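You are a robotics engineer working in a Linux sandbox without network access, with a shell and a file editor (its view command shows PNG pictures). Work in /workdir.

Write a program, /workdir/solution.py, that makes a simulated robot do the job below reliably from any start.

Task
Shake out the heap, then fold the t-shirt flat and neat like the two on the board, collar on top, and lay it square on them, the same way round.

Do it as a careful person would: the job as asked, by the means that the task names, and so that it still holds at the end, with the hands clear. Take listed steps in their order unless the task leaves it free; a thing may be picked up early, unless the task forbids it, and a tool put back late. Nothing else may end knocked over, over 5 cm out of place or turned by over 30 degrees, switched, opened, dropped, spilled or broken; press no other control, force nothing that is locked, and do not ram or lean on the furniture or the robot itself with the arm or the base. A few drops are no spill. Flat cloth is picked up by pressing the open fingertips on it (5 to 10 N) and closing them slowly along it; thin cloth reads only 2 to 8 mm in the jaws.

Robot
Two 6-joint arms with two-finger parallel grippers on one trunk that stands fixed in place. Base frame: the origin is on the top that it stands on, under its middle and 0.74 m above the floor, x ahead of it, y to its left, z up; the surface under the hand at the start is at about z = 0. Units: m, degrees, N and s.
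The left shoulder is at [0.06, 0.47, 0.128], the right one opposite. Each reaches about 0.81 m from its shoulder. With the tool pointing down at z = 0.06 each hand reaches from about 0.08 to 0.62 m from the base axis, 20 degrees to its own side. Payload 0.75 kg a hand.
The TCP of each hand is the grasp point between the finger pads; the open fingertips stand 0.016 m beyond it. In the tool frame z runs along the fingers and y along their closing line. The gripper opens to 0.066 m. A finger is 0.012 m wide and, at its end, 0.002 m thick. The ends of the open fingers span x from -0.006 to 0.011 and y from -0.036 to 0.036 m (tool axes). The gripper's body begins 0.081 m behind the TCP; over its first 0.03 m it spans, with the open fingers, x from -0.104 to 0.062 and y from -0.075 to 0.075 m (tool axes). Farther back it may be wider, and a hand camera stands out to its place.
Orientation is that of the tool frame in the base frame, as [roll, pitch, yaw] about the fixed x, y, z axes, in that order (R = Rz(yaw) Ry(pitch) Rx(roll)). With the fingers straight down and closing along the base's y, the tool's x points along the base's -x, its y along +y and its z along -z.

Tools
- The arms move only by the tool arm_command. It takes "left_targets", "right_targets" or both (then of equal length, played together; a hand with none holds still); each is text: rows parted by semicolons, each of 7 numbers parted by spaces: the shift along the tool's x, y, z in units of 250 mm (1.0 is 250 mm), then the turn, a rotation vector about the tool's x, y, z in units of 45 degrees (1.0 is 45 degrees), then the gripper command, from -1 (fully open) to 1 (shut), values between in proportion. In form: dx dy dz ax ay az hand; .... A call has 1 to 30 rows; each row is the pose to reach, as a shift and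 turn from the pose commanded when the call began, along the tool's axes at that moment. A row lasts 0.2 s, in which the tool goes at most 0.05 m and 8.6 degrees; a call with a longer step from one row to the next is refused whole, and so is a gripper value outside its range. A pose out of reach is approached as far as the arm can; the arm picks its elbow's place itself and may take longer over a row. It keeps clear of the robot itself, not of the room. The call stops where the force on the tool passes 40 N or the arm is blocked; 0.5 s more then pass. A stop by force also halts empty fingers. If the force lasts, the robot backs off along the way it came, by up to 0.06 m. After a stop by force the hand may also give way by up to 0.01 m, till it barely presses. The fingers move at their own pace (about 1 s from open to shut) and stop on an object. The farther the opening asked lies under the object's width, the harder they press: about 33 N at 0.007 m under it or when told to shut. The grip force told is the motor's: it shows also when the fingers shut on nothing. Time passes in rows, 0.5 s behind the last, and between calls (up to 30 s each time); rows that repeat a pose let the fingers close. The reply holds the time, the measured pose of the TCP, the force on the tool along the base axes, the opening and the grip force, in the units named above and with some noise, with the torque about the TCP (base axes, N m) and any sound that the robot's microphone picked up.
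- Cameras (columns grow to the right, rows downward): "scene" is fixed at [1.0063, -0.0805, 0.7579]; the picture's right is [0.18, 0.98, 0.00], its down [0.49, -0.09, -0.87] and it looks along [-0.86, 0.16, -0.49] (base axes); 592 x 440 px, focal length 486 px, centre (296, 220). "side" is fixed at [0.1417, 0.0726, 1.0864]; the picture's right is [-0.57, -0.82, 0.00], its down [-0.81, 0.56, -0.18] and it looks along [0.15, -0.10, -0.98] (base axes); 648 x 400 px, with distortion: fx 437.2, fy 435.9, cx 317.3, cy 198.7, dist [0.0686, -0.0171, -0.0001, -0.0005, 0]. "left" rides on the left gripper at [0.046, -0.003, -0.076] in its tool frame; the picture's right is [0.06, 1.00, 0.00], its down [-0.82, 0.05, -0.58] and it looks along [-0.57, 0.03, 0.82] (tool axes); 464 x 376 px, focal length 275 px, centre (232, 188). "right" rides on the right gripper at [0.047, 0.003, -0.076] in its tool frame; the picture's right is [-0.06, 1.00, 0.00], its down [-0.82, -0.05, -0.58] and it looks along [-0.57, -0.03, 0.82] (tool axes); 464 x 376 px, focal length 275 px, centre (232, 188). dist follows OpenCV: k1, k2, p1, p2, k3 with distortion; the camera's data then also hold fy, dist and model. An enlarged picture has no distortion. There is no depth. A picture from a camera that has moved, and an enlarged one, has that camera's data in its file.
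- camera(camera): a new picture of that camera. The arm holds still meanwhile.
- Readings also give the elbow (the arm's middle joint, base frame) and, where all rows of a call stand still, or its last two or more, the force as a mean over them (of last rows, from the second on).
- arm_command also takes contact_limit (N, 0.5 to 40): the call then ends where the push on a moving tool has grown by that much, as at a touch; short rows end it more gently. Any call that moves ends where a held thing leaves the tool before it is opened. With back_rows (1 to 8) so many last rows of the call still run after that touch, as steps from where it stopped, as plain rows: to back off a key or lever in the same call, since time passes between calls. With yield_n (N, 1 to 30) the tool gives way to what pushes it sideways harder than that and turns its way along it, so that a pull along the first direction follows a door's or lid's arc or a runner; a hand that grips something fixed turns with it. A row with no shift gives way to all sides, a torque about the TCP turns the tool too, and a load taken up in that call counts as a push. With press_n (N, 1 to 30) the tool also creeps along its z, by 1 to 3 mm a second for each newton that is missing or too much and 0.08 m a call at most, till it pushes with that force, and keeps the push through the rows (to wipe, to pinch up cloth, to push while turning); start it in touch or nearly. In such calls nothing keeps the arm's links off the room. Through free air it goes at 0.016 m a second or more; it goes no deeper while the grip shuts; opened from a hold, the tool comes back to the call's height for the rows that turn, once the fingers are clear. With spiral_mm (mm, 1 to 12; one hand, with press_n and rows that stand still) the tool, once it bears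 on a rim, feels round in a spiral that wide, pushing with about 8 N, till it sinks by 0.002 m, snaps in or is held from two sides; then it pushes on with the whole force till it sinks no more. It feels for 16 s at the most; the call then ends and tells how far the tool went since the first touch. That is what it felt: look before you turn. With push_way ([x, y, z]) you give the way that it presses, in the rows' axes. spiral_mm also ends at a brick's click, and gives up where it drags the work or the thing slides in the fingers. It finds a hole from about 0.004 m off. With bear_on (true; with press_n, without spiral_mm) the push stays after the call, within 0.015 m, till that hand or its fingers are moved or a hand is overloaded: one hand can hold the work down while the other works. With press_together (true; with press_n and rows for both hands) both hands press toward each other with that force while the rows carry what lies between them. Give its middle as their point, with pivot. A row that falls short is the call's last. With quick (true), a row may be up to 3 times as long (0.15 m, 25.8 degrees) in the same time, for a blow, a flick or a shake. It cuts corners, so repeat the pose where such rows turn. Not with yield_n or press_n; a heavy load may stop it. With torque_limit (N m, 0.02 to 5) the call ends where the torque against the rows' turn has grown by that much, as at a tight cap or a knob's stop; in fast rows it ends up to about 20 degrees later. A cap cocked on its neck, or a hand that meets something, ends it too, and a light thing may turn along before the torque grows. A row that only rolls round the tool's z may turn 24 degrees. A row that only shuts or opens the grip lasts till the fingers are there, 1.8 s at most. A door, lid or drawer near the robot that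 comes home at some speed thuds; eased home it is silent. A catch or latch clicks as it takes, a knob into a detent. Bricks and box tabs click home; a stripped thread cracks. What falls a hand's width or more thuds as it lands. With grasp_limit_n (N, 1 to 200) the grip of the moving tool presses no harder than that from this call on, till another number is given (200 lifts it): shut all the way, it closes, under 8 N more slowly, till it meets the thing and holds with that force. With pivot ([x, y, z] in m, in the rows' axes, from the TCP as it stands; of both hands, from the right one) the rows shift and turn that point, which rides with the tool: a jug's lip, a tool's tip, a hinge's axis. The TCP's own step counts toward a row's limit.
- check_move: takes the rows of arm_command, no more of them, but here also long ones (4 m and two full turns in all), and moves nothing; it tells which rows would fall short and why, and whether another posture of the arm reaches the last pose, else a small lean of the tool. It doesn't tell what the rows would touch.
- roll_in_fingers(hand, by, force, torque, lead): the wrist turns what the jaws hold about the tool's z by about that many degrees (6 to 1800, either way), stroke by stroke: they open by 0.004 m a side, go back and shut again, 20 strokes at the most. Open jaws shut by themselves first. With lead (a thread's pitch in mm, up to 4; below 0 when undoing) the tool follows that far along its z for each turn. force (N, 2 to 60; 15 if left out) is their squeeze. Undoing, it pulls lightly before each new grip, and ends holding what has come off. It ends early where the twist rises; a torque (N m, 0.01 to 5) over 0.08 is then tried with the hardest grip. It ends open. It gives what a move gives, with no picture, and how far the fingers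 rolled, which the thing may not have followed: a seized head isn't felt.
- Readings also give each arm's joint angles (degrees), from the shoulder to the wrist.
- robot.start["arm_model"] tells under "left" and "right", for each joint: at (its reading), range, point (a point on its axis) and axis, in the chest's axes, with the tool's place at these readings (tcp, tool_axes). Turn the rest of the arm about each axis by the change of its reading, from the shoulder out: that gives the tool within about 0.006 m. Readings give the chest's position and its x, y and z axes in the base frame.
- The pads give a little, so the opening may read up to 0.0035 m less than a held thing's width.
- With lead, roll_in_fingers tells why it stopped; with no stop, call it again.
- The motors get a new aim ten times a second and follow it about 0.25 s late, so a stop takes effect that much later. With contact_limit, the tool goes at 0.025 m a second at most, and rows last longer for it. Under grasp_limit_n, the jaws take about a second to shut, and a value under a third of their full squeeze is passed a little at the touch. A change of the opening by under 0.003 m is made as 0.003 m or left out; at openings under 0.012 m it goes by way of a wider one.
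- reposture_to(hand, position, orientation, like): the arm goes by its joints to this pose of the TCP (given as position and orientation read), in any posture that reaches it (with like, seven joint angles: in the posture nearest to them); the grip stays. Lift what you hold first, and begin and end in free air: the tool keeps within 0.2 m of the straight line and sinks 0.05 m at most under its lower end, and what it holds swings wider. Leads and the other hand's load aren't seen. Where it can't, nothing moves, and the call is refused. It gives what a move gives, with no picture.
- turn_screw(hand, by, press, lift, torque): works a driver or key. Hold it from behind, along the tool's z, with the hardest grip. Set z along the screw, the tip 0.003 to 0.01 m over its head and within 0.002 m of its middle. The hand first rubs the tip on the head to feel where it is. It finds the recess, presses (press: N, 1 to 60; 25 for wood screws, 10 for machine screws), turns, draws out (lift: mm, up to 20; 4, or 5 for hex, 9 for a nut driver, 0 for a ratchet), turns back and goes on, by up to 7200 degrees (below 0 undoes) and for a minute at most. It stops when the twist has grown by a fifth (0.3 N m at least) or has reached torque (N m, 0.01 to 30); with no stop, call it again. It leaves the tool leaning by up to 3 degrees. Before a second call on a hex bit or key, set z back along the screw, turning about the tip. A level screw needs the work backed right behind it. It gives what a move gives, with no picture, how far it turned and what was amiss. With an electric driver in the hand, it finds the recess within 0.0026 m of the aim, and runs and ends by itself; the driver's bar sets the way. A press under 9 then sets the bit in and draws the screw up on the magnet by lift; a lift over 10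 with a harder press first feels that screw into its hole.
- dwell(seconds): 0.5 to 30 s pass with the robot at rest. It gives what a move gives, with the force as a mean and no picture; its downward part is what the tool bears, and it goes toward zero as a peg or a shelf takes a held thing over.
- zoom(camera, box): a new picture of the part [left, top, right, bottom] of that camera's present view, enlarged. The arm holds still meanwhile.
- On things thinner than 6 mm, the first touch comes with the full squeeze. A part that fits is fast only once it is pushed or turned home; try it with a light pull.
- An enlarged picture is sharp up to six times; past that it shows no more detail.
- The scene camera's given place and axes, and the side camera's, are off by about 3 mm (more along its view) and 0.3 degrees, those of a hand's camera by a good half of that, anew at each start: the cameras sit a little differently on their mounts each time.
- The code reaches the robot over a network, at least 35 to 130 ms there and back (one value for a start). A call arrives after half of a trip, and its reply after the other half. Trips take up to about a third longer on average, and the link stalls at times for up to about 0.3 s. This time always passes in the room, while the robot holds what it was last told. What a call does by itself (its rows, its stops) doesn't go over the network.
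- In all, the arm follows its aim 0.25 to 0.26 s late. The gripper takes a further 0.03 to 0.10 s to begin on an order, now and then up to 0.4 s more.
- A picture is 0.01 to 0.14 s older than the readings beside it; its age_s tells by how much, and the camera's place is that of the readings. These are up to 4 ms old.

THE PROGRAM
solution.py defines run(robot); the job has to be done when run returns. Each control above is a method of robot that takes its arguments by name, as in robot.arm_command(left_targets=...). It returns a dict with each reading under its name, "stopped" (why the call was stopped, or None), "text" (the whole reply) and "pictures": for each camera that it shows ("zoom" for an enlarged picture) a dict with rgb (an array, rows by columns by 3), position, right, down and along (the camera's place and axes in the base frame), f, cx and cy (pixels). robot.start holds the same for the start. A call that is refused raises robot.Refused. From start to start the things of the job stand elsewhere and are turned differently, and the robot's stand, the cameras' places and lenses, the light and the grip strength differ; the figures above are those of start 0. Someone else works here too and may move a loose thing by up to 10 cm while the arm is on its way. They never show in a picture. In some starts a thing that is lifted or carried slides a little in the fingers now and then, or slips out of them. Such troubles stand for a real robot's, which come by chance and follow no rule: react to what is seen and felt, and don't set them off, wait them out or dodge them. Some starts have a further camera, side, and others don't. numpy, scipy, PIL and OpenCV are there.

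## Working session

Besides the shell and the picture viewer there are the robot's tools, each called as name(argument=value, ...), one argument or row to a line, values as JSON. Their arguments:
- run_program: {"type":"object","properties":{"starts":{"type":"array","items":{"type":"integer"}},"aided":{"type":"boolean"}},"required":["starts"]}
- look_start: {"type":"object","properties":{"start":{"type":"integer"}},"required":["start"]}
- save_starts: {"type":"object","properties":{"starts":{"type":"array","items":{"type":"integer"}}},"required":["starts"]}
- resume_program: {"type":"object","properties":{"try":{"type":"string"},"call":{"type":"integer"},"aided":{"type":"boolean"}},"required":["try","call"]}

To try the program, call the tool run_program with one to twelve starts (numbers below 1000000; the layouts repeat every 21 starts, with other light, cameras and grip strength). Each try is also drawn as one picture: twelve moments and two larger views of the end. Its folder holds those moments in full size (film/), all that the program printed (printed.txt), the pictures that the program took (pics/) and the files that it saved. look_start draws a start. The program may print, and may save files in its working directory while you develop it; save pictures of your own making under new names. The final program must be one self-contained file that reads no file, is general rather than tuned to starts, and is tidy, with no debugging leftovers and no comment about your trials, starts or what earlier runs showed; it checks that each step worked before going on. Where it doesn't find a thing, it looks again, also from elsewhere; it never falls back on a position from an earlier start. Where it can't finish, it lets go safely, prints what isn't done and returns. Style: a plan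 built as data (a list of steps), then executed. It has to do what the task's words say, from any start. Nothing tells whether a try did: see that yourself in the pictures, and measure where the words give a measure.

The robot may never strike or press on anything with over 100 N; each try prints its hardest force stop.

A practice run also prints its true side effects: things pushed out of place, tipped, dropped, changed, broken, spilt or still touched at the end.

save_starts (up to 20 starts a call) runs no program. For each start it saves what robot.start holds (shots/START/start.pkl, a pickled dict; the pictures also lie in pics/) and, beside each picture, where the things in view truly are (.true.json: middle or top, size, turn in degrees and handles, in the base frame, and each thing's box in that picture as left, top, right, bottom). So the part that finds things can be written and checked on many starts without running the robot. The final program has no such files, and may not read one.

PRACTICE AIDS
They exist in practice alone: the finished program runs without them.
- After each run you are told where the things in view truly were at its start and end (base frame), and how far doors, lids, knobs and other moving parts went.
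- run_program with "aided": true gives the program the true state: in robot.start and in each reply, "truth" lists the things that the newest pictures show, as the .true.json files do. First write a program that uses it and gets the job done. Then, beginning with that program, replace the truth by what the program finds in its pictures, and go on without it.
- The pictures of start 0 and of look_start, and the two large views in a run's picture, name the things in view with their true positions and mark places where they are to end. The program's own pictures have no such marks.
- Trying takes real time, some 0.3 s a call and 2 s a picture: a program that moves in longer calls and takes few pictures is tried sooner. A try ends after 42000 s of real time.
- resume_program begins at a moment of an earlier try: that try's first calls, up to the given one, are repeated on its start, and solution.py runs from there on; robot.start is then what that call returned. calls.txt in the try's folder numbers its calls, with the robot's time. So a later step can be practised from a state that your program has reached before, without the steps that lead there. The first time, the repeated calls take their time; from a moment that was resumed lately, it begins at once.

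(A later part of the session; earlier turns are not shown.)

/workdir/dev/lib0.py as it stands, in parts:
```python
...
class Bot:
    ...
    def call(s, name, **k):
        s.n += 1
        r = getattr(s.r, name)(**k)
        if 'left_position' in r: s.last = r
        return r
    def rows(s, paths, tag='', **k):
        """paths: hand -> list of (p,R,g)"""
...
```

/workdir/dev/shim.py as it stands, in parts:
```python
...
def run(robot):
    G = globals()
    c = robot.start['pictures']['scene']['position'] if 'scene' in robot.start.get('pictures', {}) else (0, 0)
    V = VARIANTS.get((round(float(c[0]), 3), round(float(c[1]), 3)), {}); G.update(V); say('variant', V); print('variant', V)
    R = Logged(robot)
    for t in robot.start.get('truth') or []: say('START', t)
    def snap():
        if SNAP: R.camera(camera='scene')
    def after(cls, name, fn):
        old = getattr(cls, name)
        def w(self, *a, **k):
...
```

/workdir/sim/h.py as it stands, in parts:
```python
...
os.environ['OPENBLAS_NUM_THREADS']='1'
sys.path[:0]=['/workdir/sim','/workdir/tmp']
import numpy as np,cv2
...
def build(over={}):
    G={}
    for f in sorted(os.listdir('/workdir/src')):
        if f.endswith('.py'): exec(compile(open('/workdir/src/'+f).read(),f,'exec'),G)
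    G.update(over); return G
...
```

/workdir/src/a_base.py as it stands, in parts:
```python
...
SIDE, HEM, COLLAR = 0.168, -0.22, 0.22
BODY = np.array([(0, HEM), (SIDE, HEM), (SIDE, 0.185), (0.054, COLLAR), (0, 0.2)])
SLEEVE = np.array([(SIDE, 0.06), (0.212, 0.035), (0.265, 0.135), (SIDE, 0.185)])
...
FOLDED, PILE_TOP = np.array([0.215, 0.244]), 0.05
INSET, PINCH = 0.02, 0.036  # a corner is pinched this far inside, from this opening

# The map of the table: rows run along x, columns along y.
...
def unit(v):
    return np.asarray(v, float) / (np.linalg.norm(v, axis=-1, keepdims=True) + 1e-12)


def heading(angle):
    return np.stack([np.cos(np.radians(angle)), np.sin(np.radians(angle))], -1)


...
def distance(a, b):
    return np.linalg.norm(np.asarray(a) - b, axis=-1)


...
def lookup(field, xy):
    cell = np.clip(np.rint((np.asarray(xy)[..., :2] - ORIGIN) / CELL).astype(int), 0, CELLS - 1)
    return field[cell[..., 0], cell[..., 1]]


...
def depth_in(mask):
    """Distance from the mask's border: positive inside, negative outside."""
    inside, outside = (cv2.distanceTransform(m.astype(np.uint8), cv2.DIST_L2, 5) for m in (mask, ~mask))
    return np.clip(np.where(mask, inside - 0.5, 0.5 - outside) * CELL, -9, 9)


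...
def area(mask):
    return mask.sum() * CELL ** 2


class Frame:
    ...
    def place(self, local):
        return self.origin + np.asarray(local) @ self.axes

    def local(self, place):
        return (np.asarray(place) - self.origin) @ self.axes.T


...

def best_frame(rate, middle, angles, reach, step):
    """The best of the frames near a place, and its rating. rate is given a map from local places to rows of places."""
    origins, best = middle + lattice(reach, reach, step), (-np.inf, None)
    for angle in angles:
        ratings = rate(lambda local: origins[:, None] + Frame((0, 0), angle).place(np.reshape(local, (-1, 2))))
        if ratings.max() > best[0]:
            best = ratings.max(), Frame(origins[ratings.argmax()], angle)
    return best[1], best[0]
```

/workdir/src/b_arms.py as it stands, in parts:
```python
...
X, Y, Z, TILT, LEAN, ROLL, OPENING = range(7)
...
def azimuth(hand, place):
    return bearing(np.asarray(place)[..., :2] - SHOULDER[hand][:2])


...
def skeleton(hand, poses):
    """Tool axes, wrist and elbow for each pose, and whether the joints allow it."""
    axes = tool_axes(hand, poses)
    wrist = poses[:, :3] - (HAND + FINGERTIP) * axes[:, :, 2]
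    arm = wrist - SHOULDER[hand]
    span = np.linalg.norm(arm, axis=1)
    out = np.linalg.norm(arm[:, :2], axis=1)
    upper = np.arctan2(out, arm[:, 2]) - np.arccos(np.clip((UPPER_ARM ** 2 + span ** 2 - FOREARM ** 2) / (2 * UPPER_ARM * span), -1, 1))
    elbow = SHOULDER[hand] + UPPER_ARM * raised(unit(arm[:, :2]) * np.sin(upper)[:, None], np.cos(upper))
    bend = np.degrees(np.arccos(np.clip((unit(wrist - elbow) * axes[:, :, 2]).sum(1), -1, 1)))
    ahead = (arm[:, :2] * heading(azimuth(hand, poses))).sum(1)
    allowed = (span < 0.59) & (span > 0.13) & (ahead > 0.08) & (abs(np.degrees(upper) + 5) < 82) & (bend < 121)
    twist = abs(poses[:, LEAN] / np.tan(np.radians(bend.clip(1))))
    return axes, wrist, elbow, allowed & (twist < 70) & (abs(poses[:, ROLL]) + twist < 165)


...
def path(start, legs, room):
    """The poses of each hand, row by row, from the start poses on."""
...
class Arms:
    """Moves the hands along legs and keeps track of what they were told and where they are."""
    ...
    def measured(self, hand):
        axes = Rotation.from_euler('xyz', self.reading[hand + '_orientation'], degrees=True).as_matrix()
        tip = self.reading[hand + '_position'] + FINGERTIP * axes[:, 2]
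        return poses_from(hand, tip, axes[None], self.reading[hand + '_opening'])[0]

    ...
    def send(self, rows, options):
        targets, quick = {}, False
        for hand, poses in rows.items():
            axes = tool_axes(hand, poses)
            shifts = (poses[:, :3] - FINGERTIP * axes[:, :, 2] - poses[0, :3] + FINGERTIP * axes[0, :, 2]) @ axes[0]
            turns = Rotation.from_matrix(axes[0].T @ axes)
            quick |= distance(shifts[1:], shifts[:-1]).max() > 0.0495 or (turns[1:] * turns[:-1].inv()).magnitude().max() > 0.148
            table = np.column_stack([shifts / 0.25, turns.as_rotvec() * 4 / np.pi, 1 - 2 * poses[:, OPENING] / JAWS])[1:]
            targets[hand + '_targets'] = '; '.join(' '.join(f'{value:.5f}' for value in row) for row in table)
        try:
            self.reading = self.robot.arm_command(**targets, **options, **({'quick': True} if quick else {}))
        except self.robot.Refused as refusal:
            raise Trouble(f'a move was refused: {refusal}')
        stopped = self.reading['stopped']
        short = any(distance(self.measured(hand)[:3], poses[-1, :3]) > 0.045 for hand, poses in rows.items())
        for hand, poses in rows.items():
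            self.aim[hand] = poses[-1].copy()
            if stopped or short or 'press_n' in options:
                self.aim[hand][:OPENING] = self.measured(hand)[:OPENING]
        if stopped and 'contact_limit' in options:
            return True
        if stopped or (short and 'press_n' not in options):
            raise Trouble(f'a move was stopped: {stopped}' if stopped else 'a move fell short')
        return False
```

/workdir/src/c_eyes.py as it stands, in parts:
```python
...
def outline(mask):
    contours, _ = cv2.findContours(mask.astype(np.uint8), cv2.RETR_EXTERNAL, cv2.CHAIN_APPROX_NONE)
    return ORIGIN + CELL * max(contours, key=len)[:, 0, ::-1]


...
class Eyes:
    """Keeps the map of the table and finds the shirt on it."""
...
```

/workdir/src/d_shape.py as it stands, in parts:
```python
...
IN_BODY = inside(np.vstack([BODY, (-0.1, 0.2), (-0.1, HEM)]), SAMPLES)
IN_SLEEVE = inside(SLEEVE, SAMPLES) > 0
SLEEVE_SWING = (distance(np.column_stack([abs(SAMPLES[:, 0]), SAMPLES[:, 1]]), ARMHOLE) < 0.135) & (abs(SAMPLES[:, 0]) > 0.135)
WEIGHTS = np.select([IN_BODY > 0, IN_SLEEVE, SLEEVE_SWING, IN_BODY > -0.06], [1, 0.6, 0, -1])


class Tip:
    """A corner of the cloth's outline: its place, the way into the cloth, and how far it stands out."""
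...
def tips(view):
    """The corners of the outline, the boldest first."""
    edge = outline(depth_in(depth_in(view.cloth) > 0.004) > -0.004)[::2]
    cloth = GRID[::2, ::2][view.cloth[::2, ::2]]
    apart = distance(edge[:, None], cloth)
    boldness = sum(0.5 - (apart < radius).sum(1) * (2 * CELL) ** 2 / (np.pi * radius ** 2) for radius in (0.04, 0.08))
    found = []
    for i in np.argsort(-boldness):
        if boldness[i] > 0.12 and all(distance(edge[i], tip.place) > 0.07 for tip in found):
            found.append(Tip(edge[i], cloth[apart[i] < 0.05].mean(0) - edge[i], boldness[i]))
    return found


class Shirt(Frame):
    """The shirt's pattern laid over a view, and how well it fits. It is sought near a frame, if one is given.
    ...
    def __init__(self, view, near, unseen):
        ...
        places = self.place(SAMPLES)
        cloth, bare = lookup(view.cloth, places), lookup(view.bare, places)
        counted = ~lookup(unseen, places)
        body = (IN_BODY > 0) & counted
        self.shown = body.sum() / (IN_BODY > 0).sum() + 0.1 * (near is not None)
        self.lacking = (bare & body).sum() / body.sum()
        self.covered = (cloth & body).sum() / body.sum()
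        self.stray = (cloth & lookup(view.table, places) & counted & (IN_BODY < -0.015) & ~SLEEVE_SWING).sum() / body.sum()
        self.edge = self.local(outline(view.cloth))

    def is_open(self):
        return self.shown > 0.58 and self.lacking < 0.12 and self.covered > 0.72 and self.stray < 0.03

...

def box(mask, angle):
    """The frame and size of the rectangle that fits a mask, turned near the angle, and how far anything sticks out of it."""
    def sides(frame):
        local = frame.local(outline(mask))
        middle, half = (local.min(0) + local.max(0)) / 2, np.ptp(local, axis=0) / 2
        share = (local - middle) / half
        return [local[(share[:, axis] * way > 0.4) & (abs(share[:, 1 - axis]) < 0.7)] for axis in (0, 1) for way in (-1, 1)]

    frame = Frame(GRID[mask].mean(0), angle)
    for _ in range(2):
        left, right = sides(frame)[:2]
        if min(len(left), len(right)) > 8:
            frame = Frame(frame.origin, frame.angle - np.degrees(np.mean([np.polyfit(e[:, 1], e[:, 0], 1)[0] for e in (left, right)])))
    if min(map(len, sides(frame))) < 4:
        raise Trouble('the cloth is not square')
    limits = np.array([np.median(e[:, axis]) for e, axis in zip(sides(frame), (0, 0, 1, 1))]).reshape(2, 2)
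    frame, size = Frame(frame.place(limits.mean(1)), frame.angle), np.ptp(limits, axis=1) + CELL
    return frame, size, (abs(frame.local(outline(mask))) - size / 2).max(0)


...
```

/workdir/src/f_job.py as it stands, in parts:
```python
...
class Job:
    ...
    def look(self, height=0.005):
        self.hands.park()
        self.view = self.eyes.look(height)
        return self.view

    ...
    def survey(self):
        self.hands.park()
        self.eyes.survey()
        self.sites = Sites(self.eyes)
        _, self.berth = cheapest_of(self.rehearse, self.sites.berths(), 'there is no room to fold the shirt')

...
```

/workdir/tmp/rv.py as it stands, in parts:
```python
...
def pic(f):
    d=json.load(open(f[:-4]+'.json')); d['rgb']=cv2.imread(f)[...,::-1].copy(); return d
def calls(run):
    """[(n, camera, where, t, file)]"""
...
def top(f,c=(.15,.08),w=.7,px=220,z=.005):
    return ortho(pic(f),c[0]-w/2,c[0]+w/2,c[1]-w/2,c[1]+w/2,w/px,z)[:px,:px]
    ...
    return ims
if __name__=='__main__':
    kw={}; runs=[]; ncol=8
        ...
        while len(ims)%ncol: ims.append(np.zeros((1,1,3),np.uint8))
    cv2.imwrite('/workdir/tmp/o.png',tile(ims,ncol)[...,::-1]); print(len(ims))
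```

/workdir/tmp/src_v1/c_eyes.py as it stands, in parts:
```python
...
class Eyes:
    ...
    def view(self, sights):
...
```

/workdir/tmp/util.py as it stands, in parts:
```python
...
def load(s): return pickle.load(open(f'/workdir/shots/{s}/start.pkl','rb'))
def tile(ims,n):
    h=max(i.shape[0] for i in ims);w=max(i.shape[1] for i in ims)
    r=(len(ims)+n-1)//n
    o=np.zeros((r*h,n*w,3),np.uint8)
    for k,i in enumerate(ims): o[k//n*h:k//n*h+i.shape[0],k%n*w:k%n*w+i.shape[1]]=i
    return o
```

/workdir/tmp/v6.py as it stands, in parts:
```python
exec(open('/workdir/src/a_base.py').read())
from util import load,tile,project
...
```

```bash
cd /workdir; for d in runs/008_start*; do grep -h -A2 "out of reach" $d/log.txt | grep -v "^--" | sed -e 's/.*out of reach, approached as far as the arm can: //' -e 's/joints allow.*//' | cut -c1-150 | sed "s/^/${d#runs/008_} /" | head -6; done 2>/dev/null | head -40; grep -h "TROUBLE" runs/008_start*/log.txt | cut -c1-110 | sed 's/:[0-9]*//g' | sort | uniq -c | sort -rn | head -14
python - <<E
import json,glob,numpy as np
for s in range(21):
    for f in glob.glob(f'/workdir/shots/{s}/pics/*.true.json'):
        t=[t for t in json.load(open(f))['things'] if t['name']=='shirt tub']
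        if t:
            t=t[0]; a=np.radians(t['yaw']); R=np.array([[np.cos(a),-np.sin(a)],[np.sin(a),np.cos(a)]]); C=np.array(t['centre'][:2])+np.array([[.155,.1175],[.155,-.1175],[-.155,.1175],[-.155,-.1175]])@R.T
            print(s,C[C[:,1].argmax()].round(2),C[C[:,0].argmin()].round(2),end=' | '); break
E
```

```text
start0 row 11 (row 11: the arm can't take that pose from this posture; short by 0.003 m and 3.0 degrees) | left 
start0      TRUTH {"own_corners": [[0.377, -0.069, 0.005], [0.147, -0.075, 0.023], [-0.057, 0.142, 0.115], [0.171, 0.103, 0.001]], "neck": [0.049, 0.278, 0.0
start0   TROUBLE a move fell short fold_first_side:1017/lay:966/w:1163/hoist:738/move:320/w:1163/send:347
start1 row 20 (row 20: joint 6 at its end (1 is at the shoulder); short by 0.005 m and 10.0 degrees) | left 
start1      TRUTH {"own_corners": [[0.122, -0.053, 0.098], [0.265, 0.145, 0.009], [0.002, 0.223, 0.104], [0.02, 0.222, 0.081]], "neck": [0.034, 0.275, 0.002]
start1   TROUBLE a move fell short spread:988/draw_out:979/lay:968/w:1163/carry:725/move:320/w:1163/send:347
start1 row 15 (row 15: the arm can't take that pose from this posture; short by 0.049 m and 0.0 degrees) | left 
start1      TRUTH {"own_corners": [[0.242, 0.26, 0.356], [0.194, 0.161, 0.161], [0.305, 0.077, 0.064], [0.244, 0.092, 0.261]], "neck": [0.266, 0.139, 0.17], 
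start1   TROUBLE a move fell short fold_first_side:1017/lay:966/w:1163/hoist:738/move:320/w:1163/send:347
start22 row 5 (row 5: joint 6 at its end (1 is at the shoulder); short by 0.007 m and 7.0 degrees) | left 
start22      TRUTH {"own_corners": [[-0.026, 0.234, 0.035], [0.209, 0.363, 0.005], [0.249, 0.008, 0.001], [-0.019, -0.034, 0.137]], "neck": [0.196, -0.062, 0.
start22   TROUBLE a move fell short fold_first_side:1020/w:1163/carry:725/move:320/w:1163/send:347
start8 row 2 (row 2: the arm would meet the robot's body; short by 0.01 m and 2.0 degrees) | left 
start8      TRUTH {"own_corners": [[0.211, 0.288, 0.099], [0.395, 0.102, 0.011], [0.24, -0.153, 0.013], [-0.031, 0.17, 0.069]], "neck": [0.047, -0.004, 0.006
start8   TROUBLE a move fell short fold_first_side:1017/lay:966/w:1163/hoist:738/move:320/w:1163/send:347
      6   TROUBLE the shirt does not lie open fold_first_side/soft/require
      6   TROUBLE a move fell short fold_first_side/lay/w/hoist/move/w/send
      3   TROUBLE there is no room for the hands fold_first_side/lay/w/carry/route/cheapest
      2   TROUBLE the shirt was moved shake_out/pick_up/pinch
      1   TROUBLE there is no room for the hands fold_first_side/w/carry/route/cheapest
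      1   TROUBLE a pinch caught no cloth spread/regrip/pinch
      1   TROUBLE a pinch caught no cloth shake_out/pick_up/pinch
      1   TROUBLE a move was stopped stopped in row 6 (left hand) the force on the tool passed its limit at 40 N (th
      1   TROUBLE a move was stopped stopped in row 1 (left hand) the force on the tool passed its limit at 49 N (th
      1   TROUBLE a move fell short spread/draw_out/lay/w/carry/move/w/send
      1   TROUBLE a move fell short shake_out/regrip/pinch/move/w/send
      1   TROUBLE a move fell short fold_first_side/w/carry/move/w/send
0 [ 0.48 -0.09] [ 0.23 -0.27] | 1 [ 0.5  -0.09] [ 0.25 -0.28] | 2 [ 0.5  -0.09] [ 0.27 -0.3 ] | 3 [ 0.42 -0.13] [ 0.26 -0.39] | 4 [ 0.39 -0.11] [ 0.16 -0.32] | 5 [ 0.39 -0.05] [ 0.18 -0.28] | 6 [ 0.4  -0.14] [ 0.2  -0.37] | 7 [ 0.38 -0.08] [ 0.18 -0.32] | 8 [ 0.44 -0.08] [ 0.28 -0.34] | 9 [ 0.41 -0.07] [ 0.18 -0.28] | 10 [ 0.38 -0.04] [ 0.19 -0.29] | 11 [ 0.37 -0.08] [ 0.16 -0.31] | 12 [ 0.36 -0.03] [ 0.17 -0.27] | 13 [ 0.52 -0.12] [ 0.23 -0.24] | 14 [ 0.49 -0.09] [ 0.31 -0.34] | 15 [ 0.52 -0.13] [ 0.28 -0.32] | 16 [ 0.44 -0.07] [ 0.2  -0.27] | 17 [ 0.38 -0.05] [ 0.17 -0.28] | 18 [ 0.38 -0.04] [ 0.15 -0.24] | 19 [ 0.39 -0.05] [ 0.15 -0.23] | 20 [ 0.4  -0.07] [ 0.17 -0.28] | 
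```

```bash
cd /workdir; for d in runs/008_start{0,1,22,8}; do grep -h -B2 -A4 "out of reach" $d/log.txt | grep -E "^ +[lr] (p=|aim)|out of reach" | sed -e 's/TEXT \(.\{0,30\}\).*out of reach, approached as far as the arm can: /\1 /' -e 's/ o=.*op=/ op=/' -e 's/; short.*//' | cut -c1-120; done; grep -h -A3 "STOP=" runs/008_start*/log.txt | cut -c1-210 | grep -v TEXT | head -8; python - <<E
import pickle
m=pickle.load(open('/workdir/shots/0/start.pkl','rb'))['arm_model']['left']
print([j['range'] for j in m['joints']] if 'joints' in m else m)
E
```

```text
     l p=[-0.0331, 0.1573, 0.1631] op=0.0022 gf=33.0 q=[107, -3, 0, 106, 0, 79, 46]
     r p=[0.0595, -0.0082, 0.1478] op=0.0022 gf=32.5 q=[89, -2, 0, 126, 80, 3, -153]
     right hand  row 11 (row 11: the arm can't take that pose from this posture
     l p=[-0.007, 0.2293, 0.1122] op=0.0032 gf=33.1 q=[74, -30, 0, 153, 57, 50, -175]
     r p=[0.1125, -0.0555, 0.1145] op=0.0022 gf=33.2 q=[83, 15, 0, 92, 0, 74, 9]
     left hand  row 20 (row 20: joint 6 at its end (1 is at the shoulder)
     l p=[0.2159, 0.2838, 0.3792] op=0.0022 gf=33.4 q=[50, -47, 0, 111, 0, 67, -38]
     r p=[0.2464, 0.0978, 0.4753] op=0.0038 gf=10.2 q=[72, 8, 0, 74, 8, 2, 42]
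     right hand  row 15 (row 15: the arm can't take that pose from this posture
     l p=[-0.0226, 0.2348, 0.046] op=0.0044 gf=7.9 q=[108, -19, 0, 149, 4, 32, -6]
     r p=[-0.0182, -0.058, 0.1257] op=0.0021 gf=33.3 q=[110, 1, 0, 145, -152, 42, 175]
     right hand  row 5 (row 5: joint 6 at its end (1 is at the shoulder)
     l p=[0.2059, 0.281, 0.1123] op=0.0042 gf=9.7 q=[52, -17, 0, 130, 0, 68, -91]
     r p=[-0.0352, 0.1704, 0.0787] op=0.0065 gf=16.1 q=[96, 45, 0, 53, 11, 53, 131]
     right hand  row 2 (row 2: the arm would meet the robot's body
[125 t=237.5 w=8370 cpu=0.01] arm_command fold_first_side/look/park left_targets=9 right_targets=9 quick=True STOP=stopped in row 1 (left hand): the force on the tool passed its limit at 49 N (the readings are 
     l p=[0.0127, 0.2304, 0.037] o=[-144.2, 3.6, 89.8] F=[-1.6, 2.2, 2.4] op=0.04 gf=0.1 q=[73, -2, 0, 142, 43, 57, -48]
     r p=[0.1654, -0.0295, 0.0342] o=[145.5, -1.7, -90.2] F=[-0.1, -0.5, 4.7] op=0.0492 gf=0.1 q=[64, 37, 0, 80, 30, 83, -35]
--
[122 t=212.8 w=6844 cpu=0.07] arm_command _run_code/fold_second_side/pinch left_targets=6 right_targets=6 press_n=7 STOP=stopped in row 6 (left hand): the force on the tool passed its limit at 40 N (the reading
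     l p=[0.0861, 0.3323, 0.0176] o=[178.7, -18.1, 110.0] F=[0.4, 1.4, 6.5] op=0.033 gf=0.1 q=[78, -10, 0, 149, 1, 59, 7]
     r p=[0.2942, 0.2091, 0.0281] o=[-179.8, 46.7, -85.0] F=[-4.8, -7.4, 0.2] op=0.0307 gf=0.1 q=[65, 62, 0, 38, 32, 42, -46]
{'at': [0.08, -3.69, 0.0, 99.32, -0.13, 85.56, -0.17], 'range': [[-175.0, 175.0], [-104.0, 70.0], [0.0, 0.0], [2.0, 178.0], [-175.0, 175.0], [-105.0, 126.0], [-175.0, 175.0]], 'point': [[0.06, 0.47, -0.048], [0.06, 0.47, 0.0], [0.06, 0.47, 0.0], [0.1001, 0.4699, 0.3032], [0.2992, 0.4697, 0.2836], [0.3987, 0.4696, 0.2738], [0.3965, 0.4698, 0.1691]], 'axis': [[0.0, 0.0, -1.0], [0.0013, 1.0, 0.0], [0.0, 0.0, 0.0], [0.0013, 1.0, 0.0], [-0.9952, 0.0013, 0.0982], [0.0015, 1.0, 0.0023], [0.0209, -0.0023, 0.9998]], 'slides': [False, False, False, False, False, False, False], 'tcp': [0.3946, 0.47, 0.0741], 'tool_axes': [[-0.9998, 0.0037, 0.0201], [0.0037, 1.0, 0.0022], [-0.0201, 0.0023, -0.9998]]}
```

```bash
cd /workdir; cp -r src src_v1
python - <<'E'
import re
def sub(f,a,b):
    s=open(f).read(); assert s.count(a)==1,(f,a,s.count(a)); open(f,'w').write(s.replace(a,b))
f='src/b_arms.py'
sub(f,"""    bend = np.degrees(np.arccos(np.clip((unit(wrist - elbow) * axes[:, :, 2]).sum(1), -1, 1)))
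    ahead = (arm[:, :2] * heading(azimuth(hand, poses))).sum(1)
    allowed = (span < 0.59) & (span > 0.13) & (ahead > 0.08) & (abs(np.degrees(upper) + 5) < 82) & (bend < 121)
    twist = abs(poses[:, LEAN] / np.tan(np.radians(bend.clip(1))))
""","""    forearm, hinge = unit(wrist - elbow), unit(np.cross((0, 0, 1), arm))
    along, under, aside = ((way * axes[:, :, 2]).sum(1) for way in (forearm, np.cross(hinge, forearm), hinge))
    bend, twist = np.degrees([np.arccos(along.clip(-1, 1)), abs(np.arctan2(aside, under))])
    ahead = (arm[:, :2] * heading(azimuth(hand, poses))).sum(1)
    allowed = (span < 0.59) & (span > 0.13) & (ahead > 0.08) & (abs(np.degrees(upper) + 5) < 82) & (bend > 12) & (bend < 121)
""")
sub(f,"""        short = any(distance(self.measured(hand)[:3], poses[-1, :3]) > 0.045 for hand, poses in rows.items())
""","""        lag = max(distance(self.measured(hand)[:3], poses[-1, :3]) for hand, poses in rows.items())
        short = lag > (0.02 if 'out of reach' in self.reading['text'] else 0.08)
""")
f='src/a_base.py'
sub(f,"""INSET, PINCH = 0.02, 0.036  # a corner is pinched this far inside, from this opening
""","""INSET, PINCH = 0.02, 0.036  # an edge is pinched this far inside, from this opening
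SIDE_FOLD = FOLDED[0] / 2
FOLD_ENDS = np.array([(SIDE_FOLD, 0.204), (SIDE_FOLD, HEM)])  # where a side fold meets the shoulder and the hem
SIDE_ENDS = np.array([(0.245, 0.12), (0.154, -0.206)])  # where a side is held: by its sleeve and its hem corner
""")
sub(f,"""def best_frame(""","""def trace(corners, step=0.01):
    return np.vstack([np.linspace(a, b, int(distance(a, b) / step), endpoint=False) for a, b in itertools.pairwise(corners)])


def best_frame(""")
f='src/d_shape.py'
sub(f,"""WEIGHTS = np.select([IN_BODY > 0, IN_SLEEVE, SLEEVE_SWING, IN_BODY > -0.06], [1, 0.6, 0, -1])
""","""WEIGHTS = np.select([IN_BODY > 0, IN_SLEEVE, SLEEVE_SWING, IN_BODY > -0.06], [1, 0.6, 0, -1])
BORDERS = (trace([*BODY[2:4] * (-1, 1), *BODY[:2:-1], *SLEEVE[::-1], (SIDE, -0.03)]), trace([(-0.06, HEM), (SIDE, HEM), (SIDE, -0.08)]))
""")
sub(f,"""        self.edge = self.local(outline(view.cloth))
""","""        self.edge, self.depth = self.local(outline(view.cloth)), depth_in(view.cloth)
""")
sub(f,"""

def box(""","""
    def fold_end(self, side, end):
        \"\"\"Where to pinch the side fold at the shoulder (0) or the hem (1), and how far the outline there is off the pattern.\"\"\"
        border = (BORDERS[end] - FOLD_ENDS[end]) * (side, 1)
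        nearness = 1 / (1 + (distance(border, 0) / 0.1) ** 2)

        def rate(place):
            return -np.minimum(abs(lookup(self.depth, place(border))), 0.015) @ nearness

        frame, _ = best_frame(rate, self.place(FOLD_ENDS[end] * (side, 1)), self.angle + np.arange(-21, 22, 3), 0.048, 0.004)
        inward = frame.axes[1] * (2 * end - 1)
        way_in = frame.origin + np.arange(-0.02, 0.03, 0.001)[:, None] * inward
        flaw = abs(lookup(self.depth, frame.place(border[nearness > 0.5]))).mean()
        return Tip(way_in[np.argmax(lookup(self.depth, way_in) > 0)], inward), flaw


def box(""")
E
cat > tmp/fl.py <<'E'
"""fold_end on round-1 pictures"""
import sys; sys.path[:0]=['/workdir/sim']
from rv import *
from h import build
G=build(); globals().update({k:G[k] for k in ('Sight','View','fused','largest','depth_in','Shirt','Frame','GRID','BODY','SLEEVE','MAST','Eyes','Arms','area')})
class Rob:
    def __init__(s,run):
        import pickle
        s.C=calls(run); s.start=pickle.load(open(f"/workdir/shots/{run.split('start')[1]}/start.pkl",'rb')); s.i=0
        s.start['left_position']=np.array([.31,.52,.296]); s.start['right_position']=np.array([.27,-.48,.296])
    def camera(s,camera):
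        c=next(c for c in s.C[s.i:] if c[1]==camera); return {'pictures':{camera:pic(c[4])}}
def eyes(run):
    r=Rob(run); e=Eyes(r,Arms(r)); e.survey(); return r,e
if __name__=='__main__':
    ims=[]
    for run in sys.argv[1:]:
        run=run.replace('/','_start'); r,e=eyes(run)
        for i,c in enumerate(r.C):
            if c[1]!='side' or not c[2].startswith('look/look'): continue
            r.i=i; v=e.look()
            if area(v.cloth)<.11: continue
            sh=Shirt(v,None,v.cloth&False); px=230; w=.7; im=top(c[4],(.17,.08),w,px).copy(); P=lambda p:(np.array([.08-p[...,1],.17-p[...,0]]).T*px/w+px/2).astype('i4')
            for sg in(-1,1):
                cv2.polylines(im,[P(sh.place(k*(sg,1))) for k in(BODY,SLEEVE)],False,(0,200,0) if sh.is_open() else (0,160,255),1)
                for end in (0,1):
                    t,f=sh.fold_end(sg,end); q=P(t.grip); cv2.circle(im,q.tolist(),3,(255,255,0),-1); cv2.putText(im,f'{f*1000:.1f}',(q+[3,-3]).tolist(),0,.4,(255,255,255),1)
            cv2.putText(im,f"{run.split('start')[1]}:{c[0]} up={sh.face_up:d} {sh.sure:.2f}",(2,11),0,.38,(255,255,0),1); ims.append(im)
    cv2.imwrite('/workdir/tmp/o.png',tile(ims[:28],7)[...,::-1]); print(len(ims))
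E
cd tmp; time python fl.py $(ls ../runs | grep 008_ | sed 's/_start/\//')
```

```text
33
real	0m22.018s
user	0m20.697s
sys	0m0.964s
```

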